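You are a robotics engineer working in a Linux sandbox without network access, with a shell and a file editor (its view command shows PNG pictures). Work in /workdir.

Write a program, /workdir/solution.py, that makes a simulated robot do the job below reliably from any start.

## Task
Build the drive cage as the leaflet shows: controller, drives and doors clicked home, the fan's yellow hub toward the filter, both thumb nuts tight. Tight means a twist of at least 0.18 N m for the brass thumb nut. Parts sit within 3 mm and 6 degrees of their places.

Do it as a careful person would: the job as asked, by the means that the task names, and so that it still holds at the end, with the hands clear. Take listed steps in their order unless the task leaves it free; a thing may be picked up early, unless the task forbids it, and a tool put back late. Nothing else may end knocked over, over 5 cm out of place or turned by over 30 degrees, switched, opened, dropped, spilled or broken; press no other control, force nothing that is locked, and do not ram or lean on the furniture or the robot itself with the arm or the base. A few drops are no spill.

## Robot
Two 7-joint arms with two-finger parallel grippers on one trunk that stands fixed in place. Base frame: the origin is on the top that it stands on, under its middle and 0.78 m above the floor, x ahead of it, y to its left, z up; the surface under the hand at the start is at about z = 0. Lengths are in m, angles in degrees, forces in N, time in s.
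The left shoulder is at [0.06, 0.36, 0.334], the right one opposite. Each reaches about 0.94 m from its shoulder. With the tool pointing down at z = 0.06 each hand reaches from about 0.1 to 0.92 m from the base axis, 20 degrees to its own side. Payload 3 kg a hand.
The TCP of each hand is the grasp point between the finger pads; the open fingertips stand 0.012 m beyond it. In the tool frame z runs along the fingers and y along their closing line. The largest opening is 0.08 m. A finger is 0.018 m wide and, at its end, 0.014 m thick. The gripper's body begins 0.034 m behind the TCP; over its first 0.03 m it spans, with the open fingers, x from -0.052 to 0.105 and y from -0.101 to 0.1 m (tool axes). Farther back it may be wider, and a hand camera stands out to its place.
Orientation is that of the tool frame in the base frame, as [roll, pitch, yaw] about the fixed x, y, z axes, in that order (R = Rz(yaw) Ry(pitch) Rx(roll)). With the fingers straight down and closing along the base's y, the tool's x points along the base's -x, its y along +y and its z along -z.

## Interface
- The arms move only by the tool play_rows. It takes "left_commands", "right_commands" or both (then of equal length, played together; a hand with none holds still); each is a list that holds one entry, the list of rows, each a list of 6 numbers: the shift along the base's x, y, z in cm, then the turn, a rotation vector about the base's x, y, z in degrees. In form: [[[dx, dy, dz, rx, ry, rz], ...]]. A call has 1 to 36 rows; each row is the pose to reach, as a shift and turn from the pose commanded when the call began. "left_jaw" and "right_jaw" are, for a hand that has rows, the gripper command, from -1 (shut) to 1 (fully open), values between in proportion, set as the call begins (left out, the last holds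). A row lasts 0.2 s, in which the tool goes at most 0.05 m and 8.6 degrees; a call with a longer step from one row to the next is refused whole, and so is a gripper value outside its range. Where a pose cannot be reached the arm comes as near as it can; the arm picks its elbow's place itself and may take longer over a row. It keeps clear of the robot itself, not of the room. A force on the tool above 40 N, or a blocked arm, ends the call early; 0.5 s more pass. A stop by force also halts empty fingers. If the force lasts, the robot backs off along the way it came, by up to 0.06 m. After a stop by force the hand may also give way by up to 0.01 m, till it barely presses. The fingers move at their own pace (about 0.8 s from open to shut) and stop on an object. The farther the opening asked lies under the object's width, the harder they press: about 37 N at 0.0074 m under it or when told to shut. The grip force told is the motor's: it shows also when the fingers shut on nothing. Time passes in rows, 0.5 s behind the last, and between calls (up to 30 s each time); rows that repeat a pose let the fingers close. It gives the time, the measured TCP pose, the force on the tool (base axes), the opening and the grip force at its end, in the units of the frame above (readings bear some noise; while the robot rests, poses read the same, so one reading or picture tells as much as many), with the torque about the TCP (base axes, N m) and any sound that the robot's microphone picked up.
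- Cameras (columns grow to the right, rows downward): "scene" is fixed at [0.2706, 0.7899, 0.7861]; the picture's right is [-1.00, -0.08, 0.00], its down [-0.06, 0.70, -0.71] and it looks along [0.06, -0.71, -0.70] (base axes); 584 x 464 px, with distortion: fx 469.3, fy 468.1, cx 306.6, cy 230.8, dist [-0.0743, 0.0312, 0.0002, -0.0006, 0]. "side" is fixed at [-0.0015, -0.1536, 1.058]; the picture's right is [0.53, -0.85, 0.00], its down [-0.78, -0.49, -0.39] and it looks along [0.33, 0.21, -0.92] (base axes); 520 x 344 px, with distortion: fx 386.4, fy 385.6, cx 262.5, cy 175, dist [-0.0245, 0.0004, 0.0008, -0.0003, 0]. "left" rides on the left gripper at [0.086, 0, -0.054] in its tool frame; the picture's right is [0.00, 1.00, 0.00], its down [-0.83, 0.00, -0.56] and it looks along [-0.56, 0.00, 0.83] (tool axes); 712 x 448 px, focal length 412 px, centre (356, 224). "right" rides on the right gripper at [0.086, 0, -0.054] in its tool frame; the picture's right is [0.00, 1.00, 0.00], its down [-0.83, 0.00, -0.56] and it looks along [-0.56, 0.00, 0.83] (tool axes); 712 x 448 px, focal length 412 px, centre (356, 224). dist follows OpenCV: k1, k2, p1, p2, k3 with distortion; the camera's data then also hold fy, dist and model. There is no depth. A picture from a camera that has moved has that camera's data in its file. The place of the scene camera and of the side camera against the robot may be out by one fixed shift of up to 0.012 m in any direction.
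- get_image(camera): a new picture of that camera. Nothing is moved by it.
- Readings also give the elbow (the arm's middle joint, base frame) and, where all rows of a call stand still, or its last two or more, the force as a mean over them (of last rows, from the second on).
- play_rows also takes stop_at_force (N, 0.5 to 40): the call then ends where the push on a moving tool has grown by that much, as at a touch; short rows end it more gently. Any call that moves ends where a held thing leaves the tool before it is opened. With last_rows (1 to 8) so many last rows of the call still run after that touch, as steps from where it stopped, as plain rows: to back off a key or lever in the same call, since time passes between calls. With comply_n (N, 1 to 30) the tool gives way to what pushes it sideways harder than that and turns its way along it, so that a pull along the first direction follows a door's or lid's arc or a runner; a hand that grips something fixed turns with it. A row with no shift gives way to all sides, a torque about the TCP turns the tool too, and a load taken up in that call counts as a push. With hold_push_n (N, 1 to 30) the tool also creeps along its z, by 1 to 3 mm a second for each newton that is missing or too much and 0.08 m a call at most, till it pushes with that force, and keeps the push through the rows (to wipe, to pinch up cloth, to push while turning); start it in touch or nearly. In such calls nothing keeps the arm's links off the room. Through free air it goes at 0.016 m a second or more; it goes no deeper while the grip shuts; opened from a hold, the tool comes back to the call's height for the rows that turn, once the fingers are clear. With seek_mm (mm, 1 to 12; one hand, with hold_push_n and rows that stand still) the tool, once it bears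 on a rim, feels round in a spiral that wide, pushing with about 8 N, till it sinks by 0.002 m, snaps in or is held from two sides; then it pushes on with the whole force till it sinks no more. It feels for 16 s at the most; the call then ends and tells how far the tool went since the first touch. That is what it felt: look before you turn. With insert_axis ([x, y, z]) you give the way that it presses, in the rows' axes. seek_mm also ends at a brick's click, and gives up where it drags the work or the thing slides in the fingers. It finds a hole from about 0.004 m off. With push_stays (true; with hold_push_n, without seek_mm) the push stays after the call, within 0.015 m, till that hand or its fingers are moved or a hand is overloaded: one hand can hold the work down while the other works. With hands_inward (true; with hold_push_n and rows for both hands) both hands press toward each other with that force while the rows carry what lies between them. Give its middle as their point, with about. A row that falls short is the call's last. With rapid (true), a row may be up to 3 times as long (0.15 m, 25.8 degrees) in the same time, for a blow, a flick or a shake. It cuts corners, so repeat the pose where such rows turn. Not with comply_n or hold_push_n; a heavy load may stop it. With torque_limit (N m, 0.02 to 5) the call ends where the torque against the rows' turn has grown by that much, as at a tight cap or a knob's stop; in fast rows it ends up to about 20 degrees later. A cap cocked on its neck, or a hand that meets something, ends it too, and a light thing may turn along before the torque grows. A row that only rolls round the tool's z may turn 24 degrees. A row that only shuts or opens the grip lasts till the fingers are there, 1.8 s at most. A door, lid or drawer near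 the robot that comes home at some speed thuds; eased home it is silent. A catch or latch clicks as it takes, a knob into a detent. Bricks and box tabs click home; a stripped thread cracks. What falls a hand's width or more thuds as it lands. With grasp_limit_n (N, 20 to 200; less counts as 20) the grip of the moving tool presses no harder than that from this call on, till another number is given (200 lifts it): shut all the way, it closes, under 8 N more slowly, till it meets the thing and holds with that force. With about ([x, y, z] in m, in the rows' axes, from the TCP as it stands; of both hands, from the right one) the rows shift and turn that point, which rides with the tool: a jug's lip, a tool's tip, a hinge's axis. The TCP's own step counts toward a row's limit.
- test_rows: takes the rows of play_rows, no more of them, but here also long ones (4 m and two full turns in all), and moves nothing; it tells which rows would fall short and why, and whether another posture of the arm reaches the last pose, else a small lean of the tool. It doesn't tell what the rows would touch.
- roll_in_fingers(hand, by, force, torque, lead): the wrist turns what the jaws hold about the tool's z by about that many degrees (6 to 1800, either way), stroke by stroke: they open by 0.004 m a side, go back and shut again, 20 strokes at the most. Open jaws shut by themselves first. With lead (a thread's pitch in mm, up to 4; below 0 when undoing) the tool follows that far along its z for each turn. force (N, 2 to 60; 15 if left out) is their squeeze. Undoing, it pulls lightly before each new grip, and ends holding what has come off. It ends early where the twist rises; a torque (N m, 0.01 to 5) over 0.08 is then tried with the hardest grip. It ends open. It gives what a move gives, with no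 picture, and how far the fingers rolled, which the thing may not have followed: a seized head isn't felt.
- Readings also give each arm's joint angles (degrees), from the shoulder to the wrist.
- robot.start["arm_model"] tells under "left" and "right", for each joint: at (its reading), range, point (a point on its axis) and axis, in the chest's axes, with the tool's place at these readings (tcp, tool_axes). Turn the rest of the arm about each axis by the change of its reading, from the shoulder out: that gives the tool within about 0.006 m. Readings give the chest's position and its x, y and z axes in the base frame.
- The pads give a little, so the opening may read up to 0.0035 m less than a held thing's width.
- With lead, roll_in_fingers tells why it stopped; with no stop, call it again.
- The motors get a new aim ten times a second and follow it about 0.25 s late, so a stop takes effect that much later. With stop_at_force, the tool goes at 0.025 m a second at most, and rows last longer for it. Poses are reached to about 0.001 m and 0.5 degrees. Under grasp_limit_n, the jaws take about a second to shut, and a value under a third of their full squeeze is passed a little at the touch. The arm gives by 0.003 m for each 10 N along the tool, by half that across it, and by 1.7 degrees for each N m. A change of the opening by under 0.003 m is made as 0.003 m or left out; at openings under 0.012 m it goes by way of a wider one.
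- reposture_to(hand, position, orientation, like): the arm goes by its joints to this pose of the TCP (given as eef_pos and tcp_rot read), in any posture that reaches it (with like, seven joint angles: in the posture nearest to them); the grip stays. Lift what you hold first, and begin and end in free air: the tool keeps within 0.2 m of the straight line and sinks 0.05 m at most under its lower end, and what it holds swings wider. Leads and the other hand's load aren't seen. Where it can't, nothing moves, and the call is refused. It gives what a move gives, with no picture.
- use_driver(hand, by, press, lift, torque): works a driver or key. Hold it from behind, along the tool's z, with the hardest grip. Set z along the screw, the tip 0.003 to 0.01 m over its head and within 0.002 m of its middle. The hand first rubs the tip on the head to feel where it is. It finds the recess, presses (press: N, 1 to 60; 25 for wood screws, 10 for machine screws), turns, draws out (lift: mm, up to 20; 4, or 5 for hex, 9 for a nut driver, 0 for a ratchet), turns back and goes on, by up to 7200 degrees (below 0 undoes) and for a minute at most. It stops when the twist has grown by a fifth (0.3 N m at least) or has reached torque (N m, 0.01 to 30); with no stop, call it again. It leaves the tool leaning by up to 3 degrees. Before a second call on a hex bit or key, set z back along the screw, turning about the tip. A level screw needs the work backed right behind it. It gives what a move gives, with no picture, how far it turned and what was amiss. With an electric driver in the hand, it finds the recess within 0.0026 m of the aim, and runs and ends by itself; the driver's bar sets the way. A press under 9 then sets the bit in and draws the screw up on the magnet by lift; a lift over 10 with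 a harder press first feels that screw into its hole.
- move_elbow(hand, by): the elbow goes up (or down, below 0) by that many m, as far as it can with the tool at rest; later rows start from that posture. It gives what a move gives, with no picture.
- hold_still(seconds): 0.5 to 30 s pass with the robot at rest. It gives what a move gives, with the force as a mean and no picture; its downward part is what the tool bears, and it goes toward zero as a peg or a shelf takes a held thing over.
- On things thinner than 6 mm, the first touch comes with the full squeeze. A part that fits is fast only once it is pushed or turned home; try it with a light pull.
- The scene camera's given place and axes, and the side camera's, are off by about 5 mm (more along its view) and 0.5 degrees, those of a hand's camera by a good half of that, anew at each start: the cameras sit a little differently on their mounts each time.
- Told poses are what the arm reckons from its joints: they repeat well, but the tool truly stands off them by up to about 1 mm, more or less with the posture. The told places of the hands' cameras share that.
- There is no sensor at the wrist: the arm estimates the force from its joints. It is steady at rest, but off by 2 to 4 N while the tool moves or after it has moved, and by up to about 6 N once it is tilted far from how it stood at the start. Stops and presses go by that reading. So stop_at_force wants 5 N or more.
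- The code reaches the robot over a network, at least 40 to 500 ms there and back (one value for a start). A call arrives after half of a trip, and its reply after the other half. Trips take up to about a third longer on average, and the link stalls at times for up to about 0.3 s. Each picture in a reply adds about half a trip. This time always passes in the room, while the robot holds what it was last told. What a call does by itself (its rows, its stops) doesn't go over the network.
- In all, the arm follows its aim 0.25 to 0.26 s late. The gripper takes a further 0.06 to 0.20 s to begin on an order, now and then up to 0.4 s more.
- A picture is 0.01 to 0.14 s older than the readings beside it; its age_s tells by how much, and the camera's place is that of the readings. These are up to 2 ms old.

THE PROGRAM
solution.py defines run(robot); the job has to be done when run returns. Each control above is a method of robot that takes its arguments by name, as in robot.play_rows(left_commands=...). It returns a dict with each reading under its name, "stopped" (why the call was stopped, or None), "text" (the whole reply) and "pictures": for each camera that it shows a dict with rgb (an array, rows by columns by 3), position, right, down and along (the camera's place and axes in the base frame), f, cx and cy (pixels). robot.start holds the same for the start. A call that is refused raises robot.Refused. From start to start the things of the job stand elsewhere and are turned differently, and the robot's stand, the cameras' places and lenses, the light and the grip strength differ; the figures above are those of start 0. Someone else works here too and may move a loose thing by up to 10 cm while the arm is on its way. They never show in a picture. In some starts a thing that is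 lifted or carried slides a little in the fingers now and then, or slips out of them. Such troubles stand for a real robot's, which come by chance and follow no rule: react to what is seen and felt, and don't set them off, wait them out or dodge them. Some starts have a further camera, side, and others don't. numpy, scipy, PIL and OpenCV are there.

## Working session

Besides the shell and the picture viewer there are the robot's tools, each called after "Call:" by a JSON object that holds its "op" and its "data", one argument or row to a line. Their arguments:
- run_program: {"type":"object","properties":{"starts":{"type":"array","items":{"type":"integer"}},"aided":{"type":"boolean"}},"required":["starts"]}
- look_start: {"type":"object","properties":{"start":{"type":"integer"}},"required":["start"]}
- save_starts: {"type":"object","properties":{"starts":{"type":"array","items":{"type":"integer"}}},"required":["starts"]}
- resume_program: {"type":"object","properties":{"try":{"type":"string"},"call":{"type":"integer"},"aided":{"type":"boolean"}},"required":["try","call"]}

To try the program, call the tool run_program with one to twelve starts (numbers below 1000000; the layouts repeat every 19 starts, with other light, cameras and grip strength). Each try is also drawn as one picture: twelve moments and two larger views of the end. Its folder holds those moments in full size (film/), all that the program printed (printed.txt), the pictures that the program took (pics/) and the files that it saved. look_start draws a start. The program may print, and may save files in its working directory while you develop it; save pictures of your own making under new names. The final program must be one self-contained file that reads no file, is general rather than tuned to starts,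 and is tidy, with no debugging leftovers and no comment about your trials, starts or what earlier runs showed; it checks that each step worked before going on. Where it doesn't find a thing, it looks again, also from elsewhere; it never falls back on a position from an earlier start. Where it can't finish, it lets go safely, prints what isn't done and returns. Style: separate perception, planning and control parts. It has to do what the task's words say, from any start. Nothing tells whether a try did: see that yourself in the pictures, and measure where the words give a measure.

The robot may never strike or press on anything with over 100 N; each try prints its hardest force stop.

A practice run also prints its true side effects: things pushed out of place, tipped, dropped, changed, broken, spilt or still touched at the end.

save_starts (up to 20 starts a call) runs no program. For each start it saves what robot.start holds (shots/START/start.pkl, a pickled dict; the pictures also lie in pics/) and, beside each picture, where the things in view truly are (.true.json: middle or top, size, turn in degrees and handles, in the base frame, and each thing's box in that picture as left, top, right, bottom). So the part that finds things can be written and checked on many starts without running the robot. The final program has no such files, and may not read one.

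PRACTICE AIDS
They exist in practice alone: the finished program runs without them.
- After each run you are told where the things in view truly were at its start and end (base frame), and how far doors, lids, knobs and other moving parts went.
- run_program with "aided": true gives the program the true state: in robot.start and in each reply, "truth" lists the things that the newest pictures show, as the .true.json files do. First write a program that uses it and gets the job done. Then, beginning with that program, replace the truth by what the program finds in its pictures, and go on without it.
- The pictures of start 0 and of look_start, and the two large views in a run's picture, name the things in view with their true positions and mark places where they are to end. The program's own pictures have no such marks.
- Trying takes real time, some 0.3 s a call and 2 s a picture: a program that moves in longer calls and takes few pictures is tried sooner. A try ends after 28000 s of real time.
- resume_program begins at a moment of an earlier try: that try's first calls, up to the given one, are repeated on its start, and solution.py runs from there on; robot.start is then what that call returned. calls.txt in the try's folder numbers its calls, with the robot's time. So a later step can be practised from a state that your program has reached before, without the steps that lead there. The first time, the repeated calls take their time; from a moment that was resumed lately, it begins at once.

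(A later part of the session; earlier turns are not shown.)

```bash
cd /workdir; cat src/i_planner.py
```

```text
# --- Ways for the arms.

CRUISE = 0.19  # nothing but the leaflet is higher than this
HOVER = 0.008  # a part is lined up this far over its mouth
LIFT = 0.025  # a part that is picked up is raised this far with care
FINGERTIP = 0.0122
NUT_OPENING, NUT_HOLD = 0.036, 0.0105  # the fingers around a nut on its stud, and the TCP over its middle
NUT_START = 0.005  # a nut meets the thread a little more than this over its seat
PRESS_POINTS = {"controller": (-3.2, 0, 55), "drive": (0, 0, 50), "fan": (0, 0, 35), "filter": (0, -16, 64.2),
                "door": (0, -11, 14.4), "bar": (0, 0, 4)}
AIMS = ("ready", "upright", "elsewhere")  # why a part is set down: to go in next, to turn it, or only to free it
ROUTE_MARGIN, LINK_MARGIN, ARMS_MARGIN = 0.015, 0.005, 0.015
MOST_LEAN = 52  # degrees from straight down
DRAG = 0.045  # how far a part that no hand can take is dragged at a time
PATIENCE = 10.0  # seconds of computing after which a search for ways makes do with what it has
BODY_MARGIN = 0.032  # the robot may stop a wrist that comes this near to its mast or to the other arm's base
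PARKING_SPOTS = ((0.4, 0.42, 0.42), (0.3, 0.42, 0.55), (0.25, 0.42, 0.7), (0.25, 0.3, 0.7), (0.3, 0.58, 0.62))


def trace(start, *goals, step=0.012, turn_step=6.0):
    """Poses in even steps along straight lines through the goals."""
    poses = []
    for goal in goals:
        distance, angle = gap_between(start, goal)
        count = int(max(1, np.ceil(distance / step), np.ceil(angle / turn_step)))
        poses += blend(start, goal, np.arange(1, count + 1) / count)
        start = goal
    return poses


def joint_trace(a, b):
    """Postures in even steps from one to another."""
    return a + np.linspace(0, 1, 2 + int(np.abs(b - a).max() / 4))[:, None] * (b - a)


def raised(pose, gear, height=CRUISE):
    """The pose straight above, at which all of the gear is at least at that height."""
    return shift(z=max(0.0, height - gear.at(pose).bottom())) @ pose


def spread_out(postures, apart):
    """Those postures that differ by so many degrees from all before them."""
    kept = np.ones(len(postures), bool)
    for index, posture in enumerate(postures):
        if kept[index]:
            kept[index + 1:] &= np.abs(postures[index + 1:] - posture).max(1) > apart
    return postures[kept]


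def patiently(options, seconds=PATIENCE):
    """Yields options until so much time has been spent on them."""
    end = time.process_time() + seconds
    return itertools.takewhile(lambda _: time.process_time() < end, options)


def lean_of(tool):
    return 180 - tilt_of(tool)


def resting(kind, pose):
    """The pose in which a part is turned the same way, and touches the table under the origin."""
    turned = frame((0, 0, 0), pose[:3, :3])
    return shift(z=-carry(turned, SHAPES[kind].corners)[:, 2].min()) @ turned


class Way:
    """A stretch of tool poses. The arm comes to the first one through free air with `gear` (its hand and load),
    and goes on in straight lines; `checks` are pairs of boxes (hand, room) that must stay apart there."""

    def __init__(self, arm, poses, gear, checks=()):
        self.arm, self.poses, self.gear, self.checks = arm, poses, gear, checks
        self.postures, self.cost, self.effort = None, np.inf, np.inf  # the effort leaves out the journey to it


class Planner:
    def __init__(self, scene, arms):
        self.scene, self.arms = scene, arms
        self.stows = {arm: self.find_stows(arm) for arm in arms}

    def room(self, without=()):
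        return sum((arm.body.base for arm in self.arms), self.scene.boxes(without))

    def partner(self, arm):
        return next(other for other in self.arms if other is not arm)

    @staticmethod
    def sweep(arm, postures, gear):
        """The room that an arm and its gear take in some postures, without the shoulder."""
        return arm.body.boxes(postures, slice(1, None)) + gear.at(arm.linkage.state(postures)[0])

    def whole_sweep(self, arm, postures, gear):
        return self.sweep(arm, postures, gear) + arm.body.boxes(postures, slice(1))

    def find_stows(self, arm):
        """Postures in which an arm can wait, the easiest first, each with the room that it takes."""
        postures = [spread_out(arm.linkage.postures(shift(x, y * arm.side, z) @ DOWN), 18) for x, y, z in PARKING_SPOTS]
        costs = np.concatenate([arm.linkage.strain(q) + 0.12 * rank for rank, q in enumerate(postures)])
        return [(q, self.sweep(arm, q, hand_boxes(0.08)), arm.body.boxes(q, slice(1)))
                for q in np.vstack(postures)[np.argsort(costs)][:np.sum(costs < 1.6)] if abs(q[0]) < 100]

    def free_stows(self, arm, avoid, room):
        """Yields the rank and posture of each stow that stays clear of both rooms."""
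        for rank, (posture, limb, shoulder) in enumerate(self.stows[arm]):
            if avoid.clears(shoulder) and avoid.clears(limb) and limb.clears(room, 0.02):
                yield rank, posture

    def hindrance(self, way, postures, room):
        """What it costs to get the other arm out of a way; infinite where that can't be done."""
        needed = self.whole_sweep(way.arm, postures, way.gear).grown(ARMS_MARGIN / MM + 4)
        return next((0.3 * (rank > 0) for rank, _ in self.free_stows(self.partner(way.arm), needed, room)), np.inf)

    def paths(self, way, starts):
        return way.arm.linkage.follow(starts, trace(way.poses[0], *way.poses[1:], step=0.04, turn_step=10))

    def solve(self, way, room, avoid=None):
        """Chooses the postures for a way. Returns it, or None where there are none. The other arm is taken to
        stand aside, unless the room that it keeps is given as `avoid`."""
        arm, linkage, room = way.arm, way.arm.linkage, room + (avoid or NO_BOXES)
        headroom = way.gear.at(way.poses[0]).clearance(room, far=ROUTE_MARGIN + 0.003)
        if headroom < 0.007 or not all(hand.clears(around, HAND_MARGIN) for hand, around in way.checks):
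            return None
        paths = self.paths(way, spread_out(linkage.postures(way.poses[0]), 8))
        journeys = np.abs(paths[:, 0] - arm.q).max(1) / 300
        costs = (linkage.strain(paths.reshape(-1, 7)).reshape(paths.shape[:2]).max(1) + journeys
                 + 30 * (ROUTE_MARGIN + 0.003 - headroom))
        for batch in np.split(np.argsort(costs), [2, 12]):
            batch = batch[costs[batch] < min(way.cost, 4.0)]
            gaps = arm.body.gaps(paths[batch], room, ROUTE_MARGIN + 0.003)
            for index, gap in zip(batch, gaps):
                cost = costs[index] + 30 * (ROUTE_MARGIN + 0.003 - gap[0])
                if (gap.min() > LINK_MARGIN and gap[0] > 0.007 and cost < way.cost
                        and (avoid is None or avoid.clears(arm.body.boxes(paths[index], slice(1))))):
                    wrist = arm.body.boxes(paths[index], slice(3, None))
                    cost += 60 * (BODY_MARGIN - wrist.clearance(self.partner(arm).body.base + MAST, BODY_MARGIN))
                    cost += 0.0 if avoid else self.hindrance(way, paths[index], room)
                    if cost < way.cost:
                        way.postures, way.cost, way.effort = paths[index], cost, cost - journeys[index]
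        return way if way.postures is not None else None

    def shortcut(self, way, room):
        """The postures of a short straight move to the start of a way, where that does as well as a route."""
        arm = way.arm
        distance, angle = gap_between(arm.aim, way.poses[0])
        if distance > 0.2 or angle > 45:
            return None
        paths = self.paths(Way(arm, [arm.aim] + way.poses, way.gear), arm.q)
        onward = paths[:, -len(way.postures):].reshape(-1, 7)
        margin = min(ROUTE_MARGIN, arm.gear().at([arm.aim, way.poses[0]]).clearance(room) - MM)
        if (not len(paths) or arm.linkage.strain(onward).max() > way.cost + 0.3
                or arm.body.gaps(paths, room, 0.01).min() < LINK_MARGIN
                or not arm.gear().at(trace(arm.aim, way.poses[0])).clears(room, margin)):
            return None
        return paths[0]

    # Routes through free air: straight lines in the joints.

    def passable(self, arm, a, b, gear, room, margin):
        postures = joint_trace(a, b)
        points = arm.linkage.state(postures)[0][:, :3, 3]
        line = unit(points[-1] - points[0])
        along = np.clip((points - points[0]) @ line, 0, np.linalg.norm(points[-1] - points[0]))
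        return (np.linalg.norm(points - points[0] - np.outer(along, line), axis=1).max() < 0.17
                and points[:, 2].min() > points[[0, -1], 2].min() - 0.035
                and self.sweep(arm, postures, gear).clears(room, margin))

    def stopovers(self, arm, goal, gear, room, count):
        """Free postures that a route to the goal may pass through: above both ends, and around the line between."""
        lifted = [q for end in (arm.q, goal) for tool in arm.linkage.state(end)[0] for path in arm.linkage.follow(
            end, [shift(z=z) @ tool for z in (0.04, 0.08, 0.12, 0.16)]) for q in path[2::2]]
        random = np.random.default_rng(count)
        shares = random.uniform(-0.1, 1.1, (6 * count, 1))
        spread = np.array([18, 18, 14, 18, 14, 18, 20]) * np.linspace(0.4, 1.0 + count / 60, len(shares))[:, None]
        postures = arm.q + shares * (goal - arm.q) + spread * random.normal(size=spread.shape)
        tools, most = arm.linkage.state(postures)[0], max(1.6, *arm.linkage.strain(np.array([arm.q, goal])))
        postures = postures[(arm.linkage.leeway(postures) > 8) & (tools[:, 2, 2] < -0.4) & (tools[:, 2, 3] > CRUISE)
                            & (arm.linkage.strain(postures) < most)]
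        postures = [*lifted, *(stow[0] for stow in self.stows[arm][:3]), *postures]
        return list(itertools.islice((q for q in postures if self.sweep(arm, q, gear).clears(room, 0.02)), count))

    def route(self, arm, goal, gear, room, banned=()):
        """The postures by which the arm gets to a goal posture, or None. It doesn't begin with a banned one."""
        margin = min(ROUTE_MARGIN, self.sweep(arm, np.array([arm.q, goal]), gear).clearance(room) - 0.002)
        if margin < -0.012:
            return None
        if not banned and self.passable(arm, arm.q, goal, gear, room, margin):
            return [goal]
        for count in (40, 120):
            stops = [arm.q, goal] + self.stopovers(arm, goal, gear, room, count)
            queue, reached = [(0.0, 0.0, [0])], set()
            while queue:
                _, cost, path = heapq.heappop(queue)
                a, b = stops[path[-2:][0]], stops[path[-1]]
                if (path[-1] in reached or len(path) == 2 and any(np.abs(b - q).max() < 1 for q in banned)
                        or len(path) > 1 and not self.passable(arm, a, b, gear, room, margin)):
                    continue
                if path[-1] == 1:
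                    return [stops[i] for i in path[1:]]
                reached.add(path[-1])
                for index in set(range(len(stops))) - reached:
                    total = cost + 30 + np.abs(stops[index] - b).max()
                    onward = np.abs(goal - stops[index]).max() + 30 * (index != 1)
                    heapq.heappush(queue, (total + 1.3 * onward, total, path + [index]))
        return None

    # Ways to look, to stand aside, to pick and to place.

    def viewings(self, arm, target, views, blinds=NO_BOXES, avoid=None):
        """Yields the ways to those views (distance, heading, pitch from straight down) that can be taken."""
        room = self.room([self.partner(arm).load])
        for distance, yaw, pitch in views:
            optic = np.degrees(np.arccos(arm.mount[2, 2]))
            tool = turn("z", yaw) @ turn("y", optic - pitch) @ DOWN
            camera = tool @ arm.mount
            tool[:3, 3] = target - distance * camera[:3, 2] - camera[:3, 3]
            ray = Boxes.spanning((pm(1), pm(1), (20, distance / MM - 60))).at(tool @ arm.mount)
            if ray.clears(blinds):
                way = self.solve(Way(arm, [tool], arm.gear()), room, avoid)
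                if way and way.cost < 2.0:
                    yield way

    def observings(self, way, place):
        """Yields ways for the other hand to see a part that comes along a way into its place, by its face."""
        other, cage = self.partner(way.arm), self.scene.cage
        target = carry(cage.pose, [*place.pose[:2, 3], RIM * MM + 0.03])
        yaw = -other.side * abs(heading(cage.pose))
        views = [(d, yaw + more, pitch) for pitch, more, d in grid((55, 45), (0, 20, -20, 45, -45), (0.33, 0.4))]
        avoid = (self.sweep(way.arm, way.postures, way.gear) + way.arm.boxes()).grown(12)
        return self.viewings(other, target, views, PALM.at(way.poses[1]), avoid)

    def parkings(self, arm, avoid):
        """Yields ways to postures that leave the room `avoid` free."""
        for _, posture in self.free_stows(arm, avoid, self.room([arm.load])):
            way = Way(arm, list(arm.linkage.state(posture)[0]), arm.gear())
            way.postures, way.cost = posture[None], -np.inf
            yield way

    def picking(self, arm, thing, grasp):
        """The way to a grasp from where the hand's camera sees it, and up again: aslant where something hangs over
        the hand, and outward close to the arm's own base."""
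        tool, hand = thing.pose @ grasp.hold, hand_boxes(grasp.opening)
        room, others, gear = self.room(), self.room([thing]), HULLS[thing.kind].at(inverse(grasp.hold)) + hand
        back, outward = -tool[:3, 2], (tool[:3, 3] - arm.linkage.shoulder)[:2]
        lifted, top = shift(z=LIFT) @ tool, raised(tool, gear)
        aslant = shift(*back[:2] * min(0.15, (top - lifted)[2, 3] / back[2])) @ top
        if (not hand.at(trace(lifted, top)).clears(others, 2 * MM)
                and gear.at(trace(lifted, aslant)).clears(others, 2 * MM)):
            top = aslant
        options = [(away, top, hand) for away in (back * max(0.11, 0.2 - tool[2, 3]), back * 0.11,
                                                  unit(back + UP) * 0.12, UP * 0.12)]
        if np.linalg.norm(outward) < 0.28:
            options += [(back * far, shift(*unit(outward) * 0.13) @ top, gear) for far in (0.11, 0.07)]
        for away, end, rising in options:
            entry = shift(*away) @ tool
            checks = [(hand.at(trace(entry, tool)), room), (hand.at(lifted) + rising.at(trace(lifted, end)), others)]
            if way := self.solve(Way(arm, [entry, tool, lifted, end], hand, checks), room):
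                return way
        return None

    def lowest_rise(self, arm, grasp, place, seated):
        """How far over its seat a part still is where the hand can take it no lower; None if that is too high."""
        rises = np.arange(place.drop, (NUT_START if place.kind == "nut" else 0) - 1e-6, -MM)
        hands = hand_boxes(grasp.released()).at([shift(z=z) @ seated @ grasp.hold for z in rises])
        free = hands.clearances(self.room([arm.load]), far=0.004).reshape(len(rises), -1).min(1)
< truncated lines 266-298 >
...checks = [(hand.at(shift(z=-2 * MM) @ home), self.room([thing]))]
            ways.append(Way(arm, [raised(touch, hand), touch, home], hand_boxes(arm.gap), checks))
        return self.handiest(ways, last)

    def screwing(self, nut, rise, last):
        """The way of open fingers down around a nut on its stud, with room for the wrist to roll."""
        hand, ways = hand_boxes(NUT_OPENING), []
        for arm, yaw in grid(self.arms, range(0, 360, 45)):
            tool = shift(*nut.pose[:3, 3]) @ shift(z=max(rise, 0.0) + NUT_HOLD) @ turn("z", yaw) @ DOWN
            ways.append(Way(arm, [raised(tool, hand), tool], hand + ROLLING))
        return self.handiest(ways, last)

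    def lowerings(self, arm, thing):
        """Yields ways straight down onto free spots of the table, for a part whose hold isn't known."""
        room, others, size = self.room([thing]), self.neighbours(thing), thing.shape.radius / MM
        gear = hand_boxes(arm.gap) + Boxes.spanning((pm(size), pm(size), (0, 2 * size)))
        for spots in np.split(self.free_spots(arm, thing), [4, 10]):
            for lean, spot, yaw in grid(both_ways(25), spots, both_ways(45, 90, 135) + (180,)):
                tool = shift(*spot) @ turn("z", yaw) @ turn("y", lean) @ DOWN
                tool = shift(z=2 * MM - hand_boxes(0.08).at(tool).bottom()) @ tool
                down = trace(shift(z=0.2) @ tool, tool)
                checks = [(hand_boxes(0.08).at(down), room), (arm.gear().grown(10).at(down), others)]
                if way := self.solve(Way(arm, [raised(tool, gear, 0.05), tool], arm.gear(), checks), room):
                    yield way

    def grasp_options(self, thing, arms, grasps=None, margin=1.3 * HAND_MARGIN):
        """Triples of a cost, an arm and a grasp that leaves the hand clear of everything, the likeliest first."""
        grasps = grasps_of(thing.kind) if grasps is None else grasps
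        grasps, best = [grasp for grasp in grasps if lean_of(thing.pose @ grasp.hold) < MOST_LEAN], {}
        for grasp, gap in zip(grasps, hand_room(grasps, thing.pose, self.room([thing]))):
            cost = grasp.cost + (lean_of(thing.pose @ grasp.hold) / 50) ** 2 + max(0.0, 0.002 - gap) * 100
            if gap > margin and cost < best.get(grasp.family, (np.inf,))[0]:
                best[grasp.family] = cost, grasp
        options = [(cost + max(0.0, -thing.pose[1, 3] * arm.side) * 3 + self.distrust(thing, arm, grasp), arm, grasp)
                   for cost, grasp in best.values() for arm in arms]
        return sorted(options, key=lambda option: option[0])

    @staticmethod
    def distrust(thing, arm, grasp):
        """What counts against a grasp from the failed tries of the same one, and of any from the same direction."""
        return sum(0.6 * (tried.family == grasp.family) + 0.6 * (tried.hold[:3, 2] @ grasp.hold[:3, 2] > 0.985)
                   for other, tried in thing.tries if other is arm)

    def grasp_again(self, arm, thing, grasp, planned):
        """The grasp of the same family for a part that was seen anew; None if the part is far from where it was
        planned for, or if none fits."""
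        if thing.kind == "nut":
            thing.pose = thing.pose @ turn("z", heading(inverse(thing.pose) @ planned))
        distance, angle = gap_between(planned, thing.pose)
        if distance > 0.015 or angle > 12:
            return None
        family = [g for g in (rough_grasps(thing, grasp.family) if grasp.rough else grasps_of(thing.kind))
                  if g.family == grasp.family and gap_between(thing.pose @ g.hold, planned @ grasp.hold)[1] < 15]
        options = self.grasp_options(thing, [arm], family) or self.grasp_options(thing, [arm], family, HAND_MARGIN / 2)
        return options[0][2] if options else None

    def fetching(self, thing, place, arms, last=None, enough=0.0):
        """The best arm, grasp and way to pick a part so that it can go straight into its place."""
        best = (np.inf, None)
        for cost, arm, grasp in self.grasp_options(thing, arms):
            cost += 0.0 if arm is last else 0.3
            if cost + 0.5 < best[0]:
                placing = self.placing(arm, thing.kind, grasp, place)
                way = placing and self.picking(arm, thing, grasp)
                if way and cost + way.cost + placing.cost < best[0]:
                    best = cost + way.cost + placing.cost, (thing, grasp, way)
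                    if best[0] < enough:
                        break
        return best

    def next_pick(self, things, place, last):
        """The part, grasp and way to pick next: for the place if one will do, else to set it down in a better way.
        None if no hand can take any of the things."""
        plan = min((self.fetching(thing, place, self.arms, last) for thing in things), key=lambda option: option[0])[1]
        if plan:
            return plan
        for limit, aim in grid((1.6, np.inf), AIMS):
            rough, options = aim == "elsewhere" or place.kind == "nut", []
            for thing in things:
                if not (thing.set_down and aim == "elsewhere" and limit < np.inf):
                    grasps = rough_grasps(thing) if rough else None
                    options += [(*option, thing) for option in self.grasp_options(thing, self.arms, grasps)]
            for _, thing, grasp, way in patiently(self.easiest_first(options, aim), 2 * PATIENCE):
                if way.effort < limit and self.setting_down(way.arm, thing, grasp, place, aim):
                    return thing, grasp, way
        return None

    def easiest_first(self, options, aim):
        """Yields the options (cost, arm, grasp, thing) that serve an aim with their ways, by their total cost."""
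        solved = []
        for cost, arm, grasp, thing in patiently(sorted(options, key=lambda option: option[0]), 2 * PATIENCE):
            while solved and solved[0][0] < cost + 0.8:
                yield solved.pop(0)
            way = self.stances_for(thing, grasp, aim) and self.picking(arm, thing, grasp)
            if way:
                solved = sorted(solved + [(cost + way.cost, thing, grasp, way)], key=lambda option: option[0])
        yield from solved

    @staticmethod
    def stances_for(thing, grasp, aim):
        """The poses at the table's origin in which a grasp can set a part down for an aim, the most upright first.
        A nut is turned about the fingers' line as far as it will go, and then tips onto its rim or its hub."""
        tilt, anyhow = tilt_of(thing.pose), aim == "elsewhere"
        if thing.kind == "nut" and grasp.rough:
            limit = {"ready": 62, "upright": min(105, tilt - 30), "elsewhere": 181}[aim]
            poses = [resting("nut", turn("y", lean) @ DOWN @ inverse(grasp.hold)) for lean in range(-50, 51, 2)]
            poses = sorted((p for p in poses if tilt_of(p) < limit and (not anyhow or stays("nut", p))), key=tilt_of)
        else:
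            limit = {"ready": 45 if thing.kind == "door" else 95, "upright": tilt - 10, "elsewhere": tilt + 10}[aim]
            poses = [s.pose for s in sorted(STANCES[thing.kind], key=lambda s: s.tilt) if s.steady and s.tilt < limit]
            if anyhow and tilt > 20:
                poses.append(resting(thing.kind, thing.pose))
        hand, fall = hand_boxes(grasp.released()), 15 * MM if anyhow and thing.kind not in ("door", "nut") else 2 * MM
        poses = (p for p in poses if lean_of(p @ grasp.hold) < MOST_LEAN and hand.at(p @ grasp.hold).bottom() > -fall)
        return list(itertools.islice(poses, 1 if thing.kind == "nut" else None))

    def neighbours(self, thing):
        """The room of all else that stands on the table."""
        fixed = sum((arm.body.base for arm in self.arms), MAST + Boxes.dots(self.scene.clutter))
        return sum((other.boxes() for other in self.scene.things if other is not thing), fixed)

    def free_spots(self, arm, thing):
        """Points on the table with room around them: those that have the most and lie well for the arm first."""
        (near, far), (right, left) = self.scene.extent
        xs, ys = np.arange(max(near, 0.15), far - 0.08, 0.03), np.arange(right + 0.08, left - 0.08, 0.03)
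        points = np.array(grid(xs, ys))
        probes = Boxes.spanning((pm(1), pm(1), (2, 100))).at([shift(x, y) for x, y in points])
        gaps, spots = probes.clearances(self.neighbours(thing), far=0.12), []
        costs = (np.linalg.norm(points - [0.48, 0.25 * arm.side], axis=1) - 3 * gaps
                 + 0.5 * np.linalg.norm(points - thing.pose[:2, 3], axis=1) + 0.3 * (gaps < thing.shape.radius + 0.015))
        for index in np.argsort(costs):
            apart = all(np.linalg.norm(points[index] - spot) > 0.07 for spot in spots)
            if apart and gaps[index] > thing.shape.radius / 2 + 0.02:
                spots.append(points[index])
        return np.reshape(spots, (-1, 2))

    def setting_down(self, arm, thing, grasp, place, aim):
        """A pose on the table that serves an aim, and the way to set the part down in it; None if there is none."""
        room, others, hand = self.room([thing]), self.neighbours(thing), hand_boxes(grasp.released())
        gear, now = hand + HULLS[thing.kind].at(inverse(grasp.hold)), thing.pose @ grasp.hold
        best, tolerated, end = (np.inf, None), 2.2, time.process_time() + PATIENCE
        for stance, spot in grid(self.stances_for(thing, grasp, aim), self.free_spots(arm, thing)[:12]):
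            poses = [shift(*spot) @ turn("z", yaw) @ stance for yaw in range(0, 360, 30)]
            for pose in sorted(poses, key=lambda p: gap_between(p @ grasp.hold, now)[1]):
                tool = shift(z=max(0.8 * MM, MM - hand.at(pose @ grasp.hold).bottom())) @ pose @ grasp.hold
                entry, away = raised(tool, gear, 0.1), tool @ shift(z=-0.11)
                checks = [(hand.at(trace(entry, tool, away)), room), (HULLS[thing.kind].grown(12).at(pose), others)]
                way = time.process_time() < end and self.solve(Way(arm, [entry, tool, away], gear, checks), room)
                if way and way.effort < 1.3 and way.cost + 0.9 < best[0]:
                    effort = self.effort_from(thing, pose, place, aim) if stays(thing.kind, pose) else 1.0
                    cost = way.cost + (min(effort, 2.5) if aim == "elsewhere" else effort) + sum(
                        np.all(np.array(gap_between(pose, former)) < (0.05, 45)) for former in thing.set_down)
                    best = (cost, (pose, way)) if cost < best[0] else best
            if best[0] < tolerated:
                break
            tolerated += 0.4 * (best[1] is not None)
        return best[1]

    def effort_from(self, thing, pose, place, aim):
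        """How hard it is to pick a part up from a pose: for its place, or else to turn it more upright."""
        now, thing.pose = thing.pose, pose
        try:
            plan = self.fetching(thing, place, self.arms, enough=3.0)[1]
            if plan:
                hands = hand_boxes(plan[1].opening).at([shift(z=0.01) @ tool for tool in plan[2].poses])
                return plan[2].effort + 150 * (0.008 - hands.clearance(self.room([thing]), far=0.008))
            if aim == "ready":
                return np.inf
            options = [(*option, thing) for option in self.grasp_options(thing, self.arms)]
            return next((0.5 + way.effort for *_, way in self.easiest_first(options, "upright")), np.inf)
        finally:
            thing.pose = now

    def drag_shifts(self, thing):
        """Shifts over the table that run a part into nothing: first those that leave the most room around it, last
        those that take it back to where it was dragged from."""
        others, hull, (low, high) = self.neighbours(thing), thing.boxes(), np.transpose(self.scene.extent)
        now, down, shifts = min(hull.clearance(others), 0.0), shift(z=MM - hull.bottom()), []
        for yaw in range(0, 360, 20):
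            step = shift(*turn("z", yaw)[:3, 0] * DRAG)
            end = carry(step @ thing.pose, thing.shape.centre)[:2]
            on_table = np.all((end > low + 0.08) & (end < high - 0.08))
            if on_table and hull.at(trace(np.eye(4), step)).clears(others, now - MM):
                gap = hull.at(down @ step).clearance(others, far=0.1)
                returns = sum(np.linalg.norm(end - former) < 0.8 * DRAG for former in self.scene.dragged_from)
                shifts.append((gap + 0.05 * min(np.linalg.norm(end), 0.45) - 0.1 * returns, step))
        return [step for _, step in sorted(shifts, key=lambda option: -option[0])]

    @staticmethod
    def touches(thing):
        """Poses in which shut fingertips bear on top of a part; upright ones near its middle first."""
        skin, middle, points = carry(thing.pose, skin_of(thing.kind)), carry(thing.pose, thing.shape.centre), []
        for point in middle[:2] + np.array(grid(*[both_ways(0.012, 0.024, 0.036, 0.048, 0.07)] * 2)):
            around = [skin[np.linalg.norm(skin[:, :2] - point - offset, axis=1) < 0.004, 2].max(initial=-1.0)
                      for offset in grid(*[pm(0.005)] * 2)]
            if min(around) > 0 and np.ptp(around) < 0.005:
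                points.append([*point, np.mean(around)])
        leans = (*both_ways(21, 27), 45)
        tools = [turn("z", yaw) @ turn("y", lean) @ DOWN for yaw, lean in grid(range(0, 360, 15), leans)]
        tips = [finger_boxes(0.0).at(tool).corners().reshape(-1, 3) for tool in tools]
        tools = [shift(*-tip[tip[:, 2] < tip[:, 2].min() + MM].mean(0)) @ tool for tool, tip in zip(tools, tips)]
        touches = sorted((shift(*point) @ tool for point, tool in grid(points, tools)),
                         key=lambda touch: 15 * np.linalg.norm(touch[:2, 3] - middle[:2]) + lean_of(touch) / 50)
        return np.reshape(touches, (-1, 4, 4))

    def next_drag(self, things):
        """The first of some things that can be dragged, and the way to do it; None if there is none."""
        return next(((thing, way) for thing in things if (way := self.dragging(thing))), None)

    def dragging(self, thing):
        """The way of shut fingertips onto a part and along with it into more room: above it, on it, and moved."""
        hand, room = hand_boxes(0.0), self.room([thing])

        def gaps(poses):
            return hand.at(poses).clearances(room, far=0.005).reshape(len(poses), len(hand)).min(1)

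        touches, steps = self.touches(thing), self.drag_shifts(thing)[:8]
        touches = touches[gaps(touches) > 3 * MM]
        for step in patiently(steps + [shift(*step[:3, 3] / 2) for step in steps], 3 * PATIENCE):
            for touch in touches[gaps(step @ touches) > 3 * MM][:30]:
                poses = [raised(touch, hand), touch, step @ touch, raised(step @ touch, hand)]
                checks = [(hand.at(trace(*poses)), room)]
                if way := self.handiest([Way(arm, poses, hand, checks) for arm in self.arms], None):
                    return way
        return None
```

```bash
cd /workdir; sed -n 262,300p src/i_planner.py; cat dev/x_flat.py
```

```text
        """How far over its seat a part still is where the hand can take it no lower; None if that is too high."""
        rises = np.arange(place.drop, (NUT_START if place.kind == "nut" else 0) - 1e-6, -MM)
        hands = hand_boxes(grasp.released()).at([shift(z=z) @ seated @ grasp.hold for z in rises])
        free = hands.clearances(self.room([arm.load]), far=0.004).reshape(len(rises), -1).min(1)
        count = np.cumprod(free > 1.5 * HAND_MARGIN).sum()
        return rises[count - 1] if count else None

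    def placing(self, arm, kind, grasp, place, symmetries=None):
        """The way that brings a held part over its place and as far down as the hand can go."""
        if grasp.rough or kind == "nut" and lean_of(grasp.hold) > 9:
            return None
        room, hand = self.room([arm.load]), hand_boxes(grasp.released())
        gear, best = hand + HULLS[kind].at(inverse(grasp.hold)), None
        for symmetry in symmetries or place.symmetries:
            seated = self.scene.cage.pose @ place.pose @ symmetry
            rise = self.lowest_rise(arm, grasp, place, seated)
            if rise is not None:
                lowest, hover = (shift(z=z) @ seated @ grasp.hold for z in (rise, place.entry + HOVER))
                entry = raised(hover, gear)
                way = self.solve(Way(arm, [entry, hover, lowest], gear, [(hand.at(trace(entry, hover)), room)]), room)
                if way and (best is None or way.cost < best.cost):
                    way.symmetry, best = symmetry, way
        return best

    def handiest(self, ways, last):
        """Of some ways the one that is easiest, with the arm that was used last if that will do."""
        room = self.room()
        return min(filter(None, (self.solve(way, room) for way in ways)), default=None,
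                   key=lambda way: way.cost + (way.arm is not last) + gap_between(way.arm.aim, way.poses[0])[1] / 100)

    def pressing(self, thing, rise, last):
        """The way of shut fingertips onto a part that stands over its seat: above it, touching it, and home."""
        hand, point, ways = hand_boxes(0.0), np.array(PRESS_POINTS[thing.kind]) * MM + FINGERTIP * UP, []
        for arm, yaw in grid(self.arms, (90, -90, 0, 180)):
            home = thing.pose @ shift(*point) @ turn("z", yaw) @ DOWN
            touch = shift(z=max(rise, 0.0)) @ home
            checks = [(hand.at(shift(z=-2 * MM) @ home), self.room([thing]))]
            ways.append(Way(arm, [raised(touch, hand), touch, home], hand_boxes(arm.gap), checks))
        return self.handiest(ways, last)
ATTEMPTS = 7
def real_run(robot):
    job = Job(robot); log_begin(job, robot); m = job.motion; P = job.planner
    rnd = np.random.default_rng(int(np.asarray(robot.start['pictures']['left']['rgb']).sum()) % 100000)
    todo = {}
    plain_pick, plain_next = Handler.pick, Planner.next_pick
    def next_pick(self, things, place, last):
        return plain_next(self, [t for t in things if tilt_of(t.pose) > 45] or things, place, last)
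    def pick(self, thing, grasp, way):
        plain_pick(self, thing, grasp, way); arm = way.arm
        if arm.load and todo.pop('drop', None):
            side = todo['side']; room = P.room([thing]); hand = hand_boxes(0.05)
            gear = hand + HULLS[thing.kind].at(inverse(arm.grasp.hold))
            for spot in P.free_spots(arm, thing)[:8]:
                for yaw in rnd.permutation(np.arange(0, 360, 30)):
                    flat = shift(*spot) @ turn('z', yaw) @ resting(thing.kind, turn('y', 90 * side))
                    if HULLS[thing.kind].grown(15).at(flat).clearance(P.neighbours(thing)) < 0: continue
                    pose = shift(*spot) @ turn('z', yaw) @ shift(x=-0.025 * side, z=0.002) @ resting(thing.kind, turn('y', 32 * side))
                    tool = pose @ arm.grasp.hold; entry, away = raised(tool, gear, 0.1), tool @ shift(z=-0.08)
                    w = P.solve(Way(arm, [entry, tool, away], gear, [(hand.at(trace(entry, tool, away)), room)]), room)
                    if w and w.effort < 1.5 and m.reach_any([w]):
                        log('SABOTAGE', thing.kind, side, pose)
                        m.move(arm, tool, step=0.015, guard=15); m.move(arm, arm.aim, opening=0.04); m.move(arm, away, step=0.015); m.move(arm, arm.aim, opening=0.0)
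                        thing.pose = flat; arm.load = arm.grasp = None; job.scene.lose(thing)
                        raise Trouble('DROPPED')
            log('NO SABOTAGE')
    Handler.pick, Planner.next_pick = pick, next_pick
    if not job.scene.surveyed: job.surveyor.survey([place.kind for place in job.places])
    for index, side in DROP_PLACES:
        if index < job.done: continue
        place = job.places[index]; job.done = index; todo.update(drop=not (robot.start['t'] > 1 and not todo), side=side or rnd.choice([-1, 1])); t0 = DEV['t']
        try: job.fill(place); log('RESULT ok', place.kind, DEV['t'] - t0)
        except Trouble as trouble:
            log('RESULT FAILED', place.kind, trouble); job.finish(); job.scene.lost.clear()
        except Exception: log('RESULT CRASH', traceback.format_exc()); job.finish(); job.scene.lost.clear()
    job.finish()
DROP_PLACES = ((0, -1), (1, 1), (4, 0), (5, 0), (6, 0))
import builtins
print = lambda *a, **k: builtins.print(*a, **k) if 'file' in k else None
```

```bash
cd /workdir; sed -n 1,330p src/k_job.py
```

```text
# --- The job.

SURVEY = ((0.36, 0.37, 5), (0.17, 0.13, -15), (0.36, 0.12, 0), (0.56, 0.15, 18))  # x, y to the arm's side, pitch
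SIDES = (((-40, -70, -10, -100), (25, 10, -10)), ((40, 70, 100, 10), (25, 10, -10)),
         ((0, 20, -20, 60, -60), (-5, -20)), ((110, -110, 85, -85, 140, -140), (35, 20)))
PUSHES, DRAG_PUSH = (20.0, 27.0, 33.0), 9.0  # newtons: pushes that click a part home, and one that drags it along
ATTEMPTS = 14
PLAINLY_SEEN = 0.75  # the share of a part's edges that leaves no doubt about its pose
SEATED, CLICKED = 0.0022, 0.0035  # how far over its seat a part may be measured: as such, and once clicked or tight


class Surveyor:
    """Points the hand cameras at the table to find the parts."""

    def __init__(self, scene, vision, planner, motion):
        self.scene, self.vision, self.planner, self.motion = scene, vision, planner, motion

    def snap(self, arm):
        picture = self.motion.snap(arm)
        if arm.hand in self.vision.greys:
            picture.balance(self.vision.greys[arm.hand])
        return picture

    def look(self, target, views, arms=None, without=()):
        """A list with the picture from the first view that an empty hand can take; empty if there is none."""
        for arm in arms or sorted(self.motion.arms, key=lambda a: -a.side * target[1]):
            ways = self.planner.viewings(arm, np.array(target), views, self.scene.solid_room(without))
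            if not arm.load and self.motion.reach_any(ways):
                return [self.snap(arm)]
        return []

    def survey(self, needed):
        """Finds the cage and the parts, and calibrates the cameras."""
        scene, vision, pictures = self.scene, self.vision, []
        for arm in self.motion.arms:
            own = [picture for x, y, pitch in SURVEY for picture in self.look(
                (x, y * arm.side, 0), [(d, yaw, pitch) for yaw, d in grid((0, 20, -20), (0.5, 0.55))], [arm])]
            vision.learn_camera(arm.hand, arm.mount, own)
            pictures += own
        scans = vision.scans(pictures)
        for kind in ("cage", "leaflet"):
            vision.discover(scans, kind, 1)
        if not scene.of_kind("cage"):
            self.search("cage", (0.35, 0.0))
        scene.extent = table_extent(scans, scene.cage.pose[:2, 3], scene.extent)
        log("extent", np.array(scene.extent))  #D
        middle = carry(scene.cage.pose, (0, 0, 0.1))
        around = []
        for arm, yaw in grid(self.motion.arms, (-75, 0, 75, 150)):
            views = [(d, arm.side * yaw + more, 20) for more, d in grid((0, -15, 15), (0.3, 0.35))]
            around += self.look(middle, views, [arm], [scene.cage])
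        vision.calibrate(around)
        pictures += around
        scans = vision.scans(pictures)
        for kind in PARTS:
            vision.discover(scans, kind, needed.count(kind))
        scene.surveyed, scene.clutter = True, clutter(scans, scene.extent, scene.solid_room())
        del scans
        for thing in scene.parts():
            vision.polish(thing, pictures)
        log_scene(self)  #D
        for thing in sorted(scene.parts(), key=lambda t: t.merit):
            if thing.merit < 0.55:
                self.inspect(thing)
        for kind in PARTS:
            for _ in range(needed.count(kind) - len(scene.of_kind(kind))):
                likely = scene.of_kind(kind) or scene.of_kind("drive" if kind in ("controller", "filter") else "bar")
                self.search(kind, (likely or [scene.cage])[0].pose[:2, 3])
        vision.find_rests(pictures)
        log_scene(self)  #D

    def close_views(self, target, without, distances=(0.28, 0.36), sides=SIDES[:2]):
        """Pictures of a point from some sides, each given by its headings and pitches."""
        return [picture for yaws, pitches in sides for picture in self.look(
            target, [(d, yaw, pitch) for pitch, d, yaw in grid(pitches, distances, yaws)], without=without)]

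    def all_round(self, target):
        """Pictures of a point from all sides that the hands get to, with the fingers out of the way."""
        for arm in self.motion.arms:
            if not arm.load:
                self.motion.set_fingers(arm, 0.08)
        return self.close_views(target, self.scene.things, sides=SIDES)

    def inspect(self, thing):
        """Looks closely at a loose thing. Where it isn't there, it is struck from the scene."""
        middle = carry(thing.pose, thing.shape.centre)
        pictures = self.close_views(middle, [thing])
        merit = pictures and self.vision.track(thing, pictures) and thing.merit
        if pictures and merit < PLAINLY_SEEN:
            pictures += self.close_views(middle, [thing], sides=SIDES[2:])
            fallen = self.vision.find_fallen(thing.kind, pictures, thing.pose, thing)
            if fallen and fallen.merit > merit + 0.1:
                thing.pose, thing.merit, thing.facing_known = fallen.pose, fallen.merit, False
            elif not merit:
                self.scene.things.remove(thing)
        log_truth(thing)  #D
        return thing in self.scene.things

    def inspect_around(self, things):
        """Looks closely at some things and at the loose parts next to them."""
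        for thing in things + self.scene.next_to(things):
            thing.inspected = True
            if not self.inspect(thing):
                self.scene.lost.append(thing)

    def settle_facing(self, thing):
        """Looks at a plate's faces to tell which way it is turned."""
        target, normal, pictures = carry(thing.pose, thing.shape.centre), heading(thing.pose), []
        for side in (180, 0):
            views = [(d, wrapped(normal + side + more), pitch)
                     for pitch, more, d in grid((35, 22), both_ways(25, 45), (0.26, 0.34))]
            pictures += self.look(target, views, without=[thing])
            if pictures and self.vision.faces_right_way(thing, pictures[-1:]):
                break
        else:
            if not self.inspect(thing):
                self.scene.lost.append(thing)
                raise Trouble("it isn't where it was")
            self.vision.faces_right_way(thing, pictures + self.all_round(target), surely=False)
        thing.facing_known = True

    def cage_views(self, place):
        """Yields growing lists of pictures of a place: from where the hands are, then from more sides."""
        pictures = [self.snap(arm) for arm in self.motion.arms if not arm.load]
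        yield pictures
        target = carry(self.scene.cage.pose, [*place.pose[:2, 3], RIM * MM])
        for yaws in ((-60, -90, -30), (60, 90, 30), (0, 180)):
            pictures = pictures + self.look(target, [(d, yaw, pitch) for pitch, d, yaw in grid(
                (25, 10), (0.24, 0.3), yaws)], without=self.scene.things)
            yield pictures[-3:]

    def height_over_seat(self, thing):
        """How far over its seat a part is seen. Where it isn't seen in its place at all, it counts as lost."""
        for pictures in self.cage_views(thing.place):
            rise = self.vision.rise_in_place(thing, pictures)
            if rise is not None:
                log_truth(thing)  #D
                return rise
        self.scene.lose(thing)
        raise Trouble("it isn't in its place")

    def find_again(self, lost, places):
        """Finds a lost part: in a free place that it may have fallen into, or else on the table."""
        cage = self.scene.cage
        for place in places:
            seat = Thing(lost.kind, cage.pose @ place.pose)
            if (place.kind == lost.kind != "nut" and not self.scene.occupant(place)
                    and np.linalg.norm((seat.pose - lost.pose)[:2, 3]) < 0.04):
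                seat.place = place
                if any(self.vision.rise_in_place(seat, pictures) is not None
                       for pictures in itertools.islice(self.cage_views(place), 2)):
                    self.scene.things.append(seat)
                    break
        else:
            found = self.search(lost.kind, lost.pose[:2, 3], self.scene.landing(lost))
            if gap_between(found.pose, lost.pose)[0] < 0.005:
                found.tries, found.set_down, found.hard_to_see = lost.tries, lost.set_down, True
        self.scene.lost.remove(lost)

    def search_views(self, near):
        """Yields lists of pictures of the table, from a point outward."""
        yield self.close_views((*near, 0.02), self.scene.things, (0.36, 0.44))
        (low, far), (right, left) = self.scene.extent
        spots = grid(np.linspace(max(low, 0.08), far - 0.2, 3), np.linspace(right + 0.12, left - 0.12, 4))
        spots.sort(key=lambda spot: np.linalg.norm(spot - near))
        for yaws, spot in grid(((0, 30, -30), (90, -90, 60, -60)), spots):
            yield self.look((*spot, 0.0), [(d, yaw, pitch) for pitch, d, yaw in grid(
                (5, 25, -15), (0.4, 0.5), yaws)], without=self.scene.things)

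    def search(self, kind, near, guess=None):
        """Looks over the table until one more thing of a kind is found: in one of its stances, or else lying anyhow,
        at a guessed pose or wherever its tints show."""
        scene, vision, guesses, examined = self.scene, self.vision, [] if guess is None else [guess], []
        for pictures in filter(None, self.search_views(np.array(near))):
            for thing in vision.discover(vision.scans(pictures), kind, 1):
                log("found", kind, thing.merit, thing.pose)  #D
                if (kind == "cage" or len(pictures) > 1 and vision.track(thing, pictures) and thing.merit > PLAINLY_SEEN
                        or self.inspect(thing)):
                    log_truth(thing)  #D
                    return thing
            spot = None if kind == "cage" else stray_spot(kind, vision.strays(pictures), scene.extent, examined)
            if spot is not None:
                examined.append(spot)
                guesses.append(shift(*spot))
            while guesses:
                guess = guesses.pop(0)
                close = self.all_round(guess[:3, 3])
                if close and (thing := vision.find_fallen(kind, close, guess)):
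                    scene.things.append(thing)
                    log_truth(thing)  #D
                    for other in scene.next_to([thing]):
                        vision.track(other, close)
                    return thing
        raise Trouble(f"the {kind} can't be found")


class Handler:
    """Picks parts up and sets them down."""

    def __init__(self, scene, vision, planner, motion, surveyor):
        self.scene, self.vision, self.planner, self.motion, self.surveyor = scene, vision, planner, motion, surveyor
        self.last_arm = None

    def pick(self, thing, grasp, way):
        """Takes a part, following it in the hand's pictures. Returns early where it has to be planned anew."""
        arm, motion, planned = way.arm, self.motion, thing.pose
        log("pick", thing.kind, arm.hand, thing.pose, "hold", grasp.hold, grasp.opening)  #D
        thing.tries.append((arm, grasp))
        motion.set_fingers(arm, grasp.opening)
        if not motion.reach_any([way]):
            thing.dead_ends += 1
            raise Trouble("no route leads to it")
        pictures, away = [], unit((way.poses[0] - way.poses[1])[:3, 3])
        trusted, thing.hard_to_see = thing.hard_to_see, False
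        for back in (0.055, 0.015):
            pictures.append(self.surveyor.snap(arm))
            if not (self.vision.track(thing, pictures) or self.vision.track(thing, pictures[-1:]) or trusted):
                self.scene.lose(thing)
                raise Trouble("it isn't where it was")
            log_truth(thing)  #D
            grasp = self.planner.grasp_again(arm, thing, grasp, planned)
            if grasp is None:
                return motion.rise(arm)
            if not motion.move(arm, shift(*away * back) @ thing.pose @ grasp.hold, step=0.02, opening=grasp.opening,
                               guard=TOUCH + 3):
                raise Trouble("the hand met something")
        if not motion.move(arm, thing.pose @ grasp.hold, step=0.005, guard=TOUCH):
            raise Trouble("the fingers met something")
        motion.move(arm, arm.aim, opening=0.0)
        log(" grip", arm.gap / MM, grasp.width / MM, arm.force)  #D
        if not grasp.fits(arm.gap):
            motion.move(arm, arm.aim, opening=grasp.opening)
            raise Trouble("the fingers didn't close on it")
        thing.pose = swivelled(thing.pose, grasp.skew, arm.tool[:3, 3])
        arm.take(thing, grasp)
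        self.last_arm = arm
        if not motion.move(arm, shift(z=LIFT) @ arm.aim, step=0.005, guard=TOUCH + 6):
            self.release(arm)
            raise Trouble("it doesn't come up freely")
        thing.tries = []
        motion.move(arm, shift(*(way.poses[-1] - way.poses[1])[:2, 3]) @ raised(arm.aim, arm.gear()), step=0.03)

    def measure(self, arm, observer=None, anew=True):
        """Finds out how the held part sits in the fingers; unless `anew`, that is nearly known. Returns how well the
        pictures bear it out."""
        thing = arm.load
        pictures = [self.surveyor.snap(a) for a in (arm, observer) if a]
        sights = [self.vision.anchored(p, [thing]) if observer else self.vision.sight(p, [thing]) for p in pictures]
        fit = self.vision.held_pose(thing, arm.tool, sights, anew)
        log(" held", fit.support, fit.count, inverse(thing.pose) @ fit.pose)  #D
        if fit.support < 0.45 * anew or not arm.holds_well():
            thing.doubts += 1
            raise Trouble("it can't be made out in the fingers")
        thing.pose = fit.pose
        arm.take(thing, arm.grasp)
        log_truth(thing)  #D
        return fit.support

    def set_down(self, arm, place):
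        """Lays the held part on the table, so that it can be taken in a better way."""
        thing, motion = arm.load, self.motion
        if not arm.grasp.rough:
            self.measure(arm)
        plan = next(filter(None, (self.planner.setting_down(arm, thing, arm.grasp, place, aim) for aim in AIMS)), None)
        if plan is None:
            return self.put_away(arm)
        pose, way = plan
        log("set down", pose)  #D
        motion.reach(way)
        if not motion.move(arm, shift(z=0.015) @ way.poses[1], step=0.02, guard=TOUCH):
            thing.doubts += 1
            raise Trouble("it met something on the way down")
        motion.move(arm, way.poses[1], step=0.005, guard=TOUCH)
        self.release(arm)
        thing.pose = pose
        thing.set_down.append(pose)
        motion.move(arm, way.poses[2], step=0.02)
        if not stays(thing.kind, pose):
            self.scene.lose(thing)

    def drag(self, thing, way):
        """Presses on a part with the shut fingertips and draws it over the table."""
        arm, motion, (_, touch, moved, _) = way.arm, self.motion, way.poses
        log("drag", thing.kind, arm.hand, touch, moved)  #D
        thing.dead_ends = 0
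        motion.set_fingers(arm, 0.0)
        motion.reach(way)
        self.scene.dragged_from.append(carry(thing.pose, thing.shape.centre)[:2])
        self.scene.lose(thing)
        if (motion.move(arm, shift(z=0.012) @ touch, step=0.015, guard=TOUCH)
                and not motion.move(arm, shift(z=-0.008) @ touch, step=0.002, guard=TOUCH)):
            motion.wipe(arm, (moved - touch)[:2, 3], DRAG_PUSH)
            thing.pose = moved @ inverse(touch) @ thing.pose
        motion.move(arm, raised(arm.aim, arm.gear()), step=0.02)

    def put_away(self, arm):
        """Lowers what the fingers hold, however it sits in them, until it touches the table, and lets go."""
        thing, motion = arm.load, self.motion
        way = motion.reach_any(self.planner.lowerings(arm, thing))
        if way is None:
            raise Trouble("there is no room to set it down")
        log("put away", way.poses[1])  #D
        motion.move(arm, way.poses[1], step=0.005, guard=TOUCH)
        arm.load = arm.grasp = None
        self.scene.lose(thing)
        motion.move(arm, arm.aim, opening=min(0.08, arm.gap + 0.03))
        motion.move(arm, way.poses[0], step=0.02)

    def release(self, arm):
        opening = arm.grasp.released()
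        if not arm.holds_well():
            raise Trouble("it has slid in the fingers")
        arm.load = arm.grasp = None
        self.motion.move(arm, arm.aim, opening=opening)

    def recover(self):
        """Notes what has left the fingers, brings both hands up into free air, and gets rid of a doubtful hold."""
        for arm in self.motion.arms:
            if arm.load and arm.gap < EMPTY_GAP:
                self.scene.lose(arm.load)
                arm.load = arm.grasp = None
            if not arm.load and arm.gap > arm.opening + 2 * MM:
                self.motion.move(arm, arm.aim, opening=arm.gap + RELEASE)
            self.motion.rise(arm)
        for arm in self.motion.arms:
            if arm.load and (arm.load.doubts > 1 or not arm.holds_well()):
                self.put_away(arm)
```

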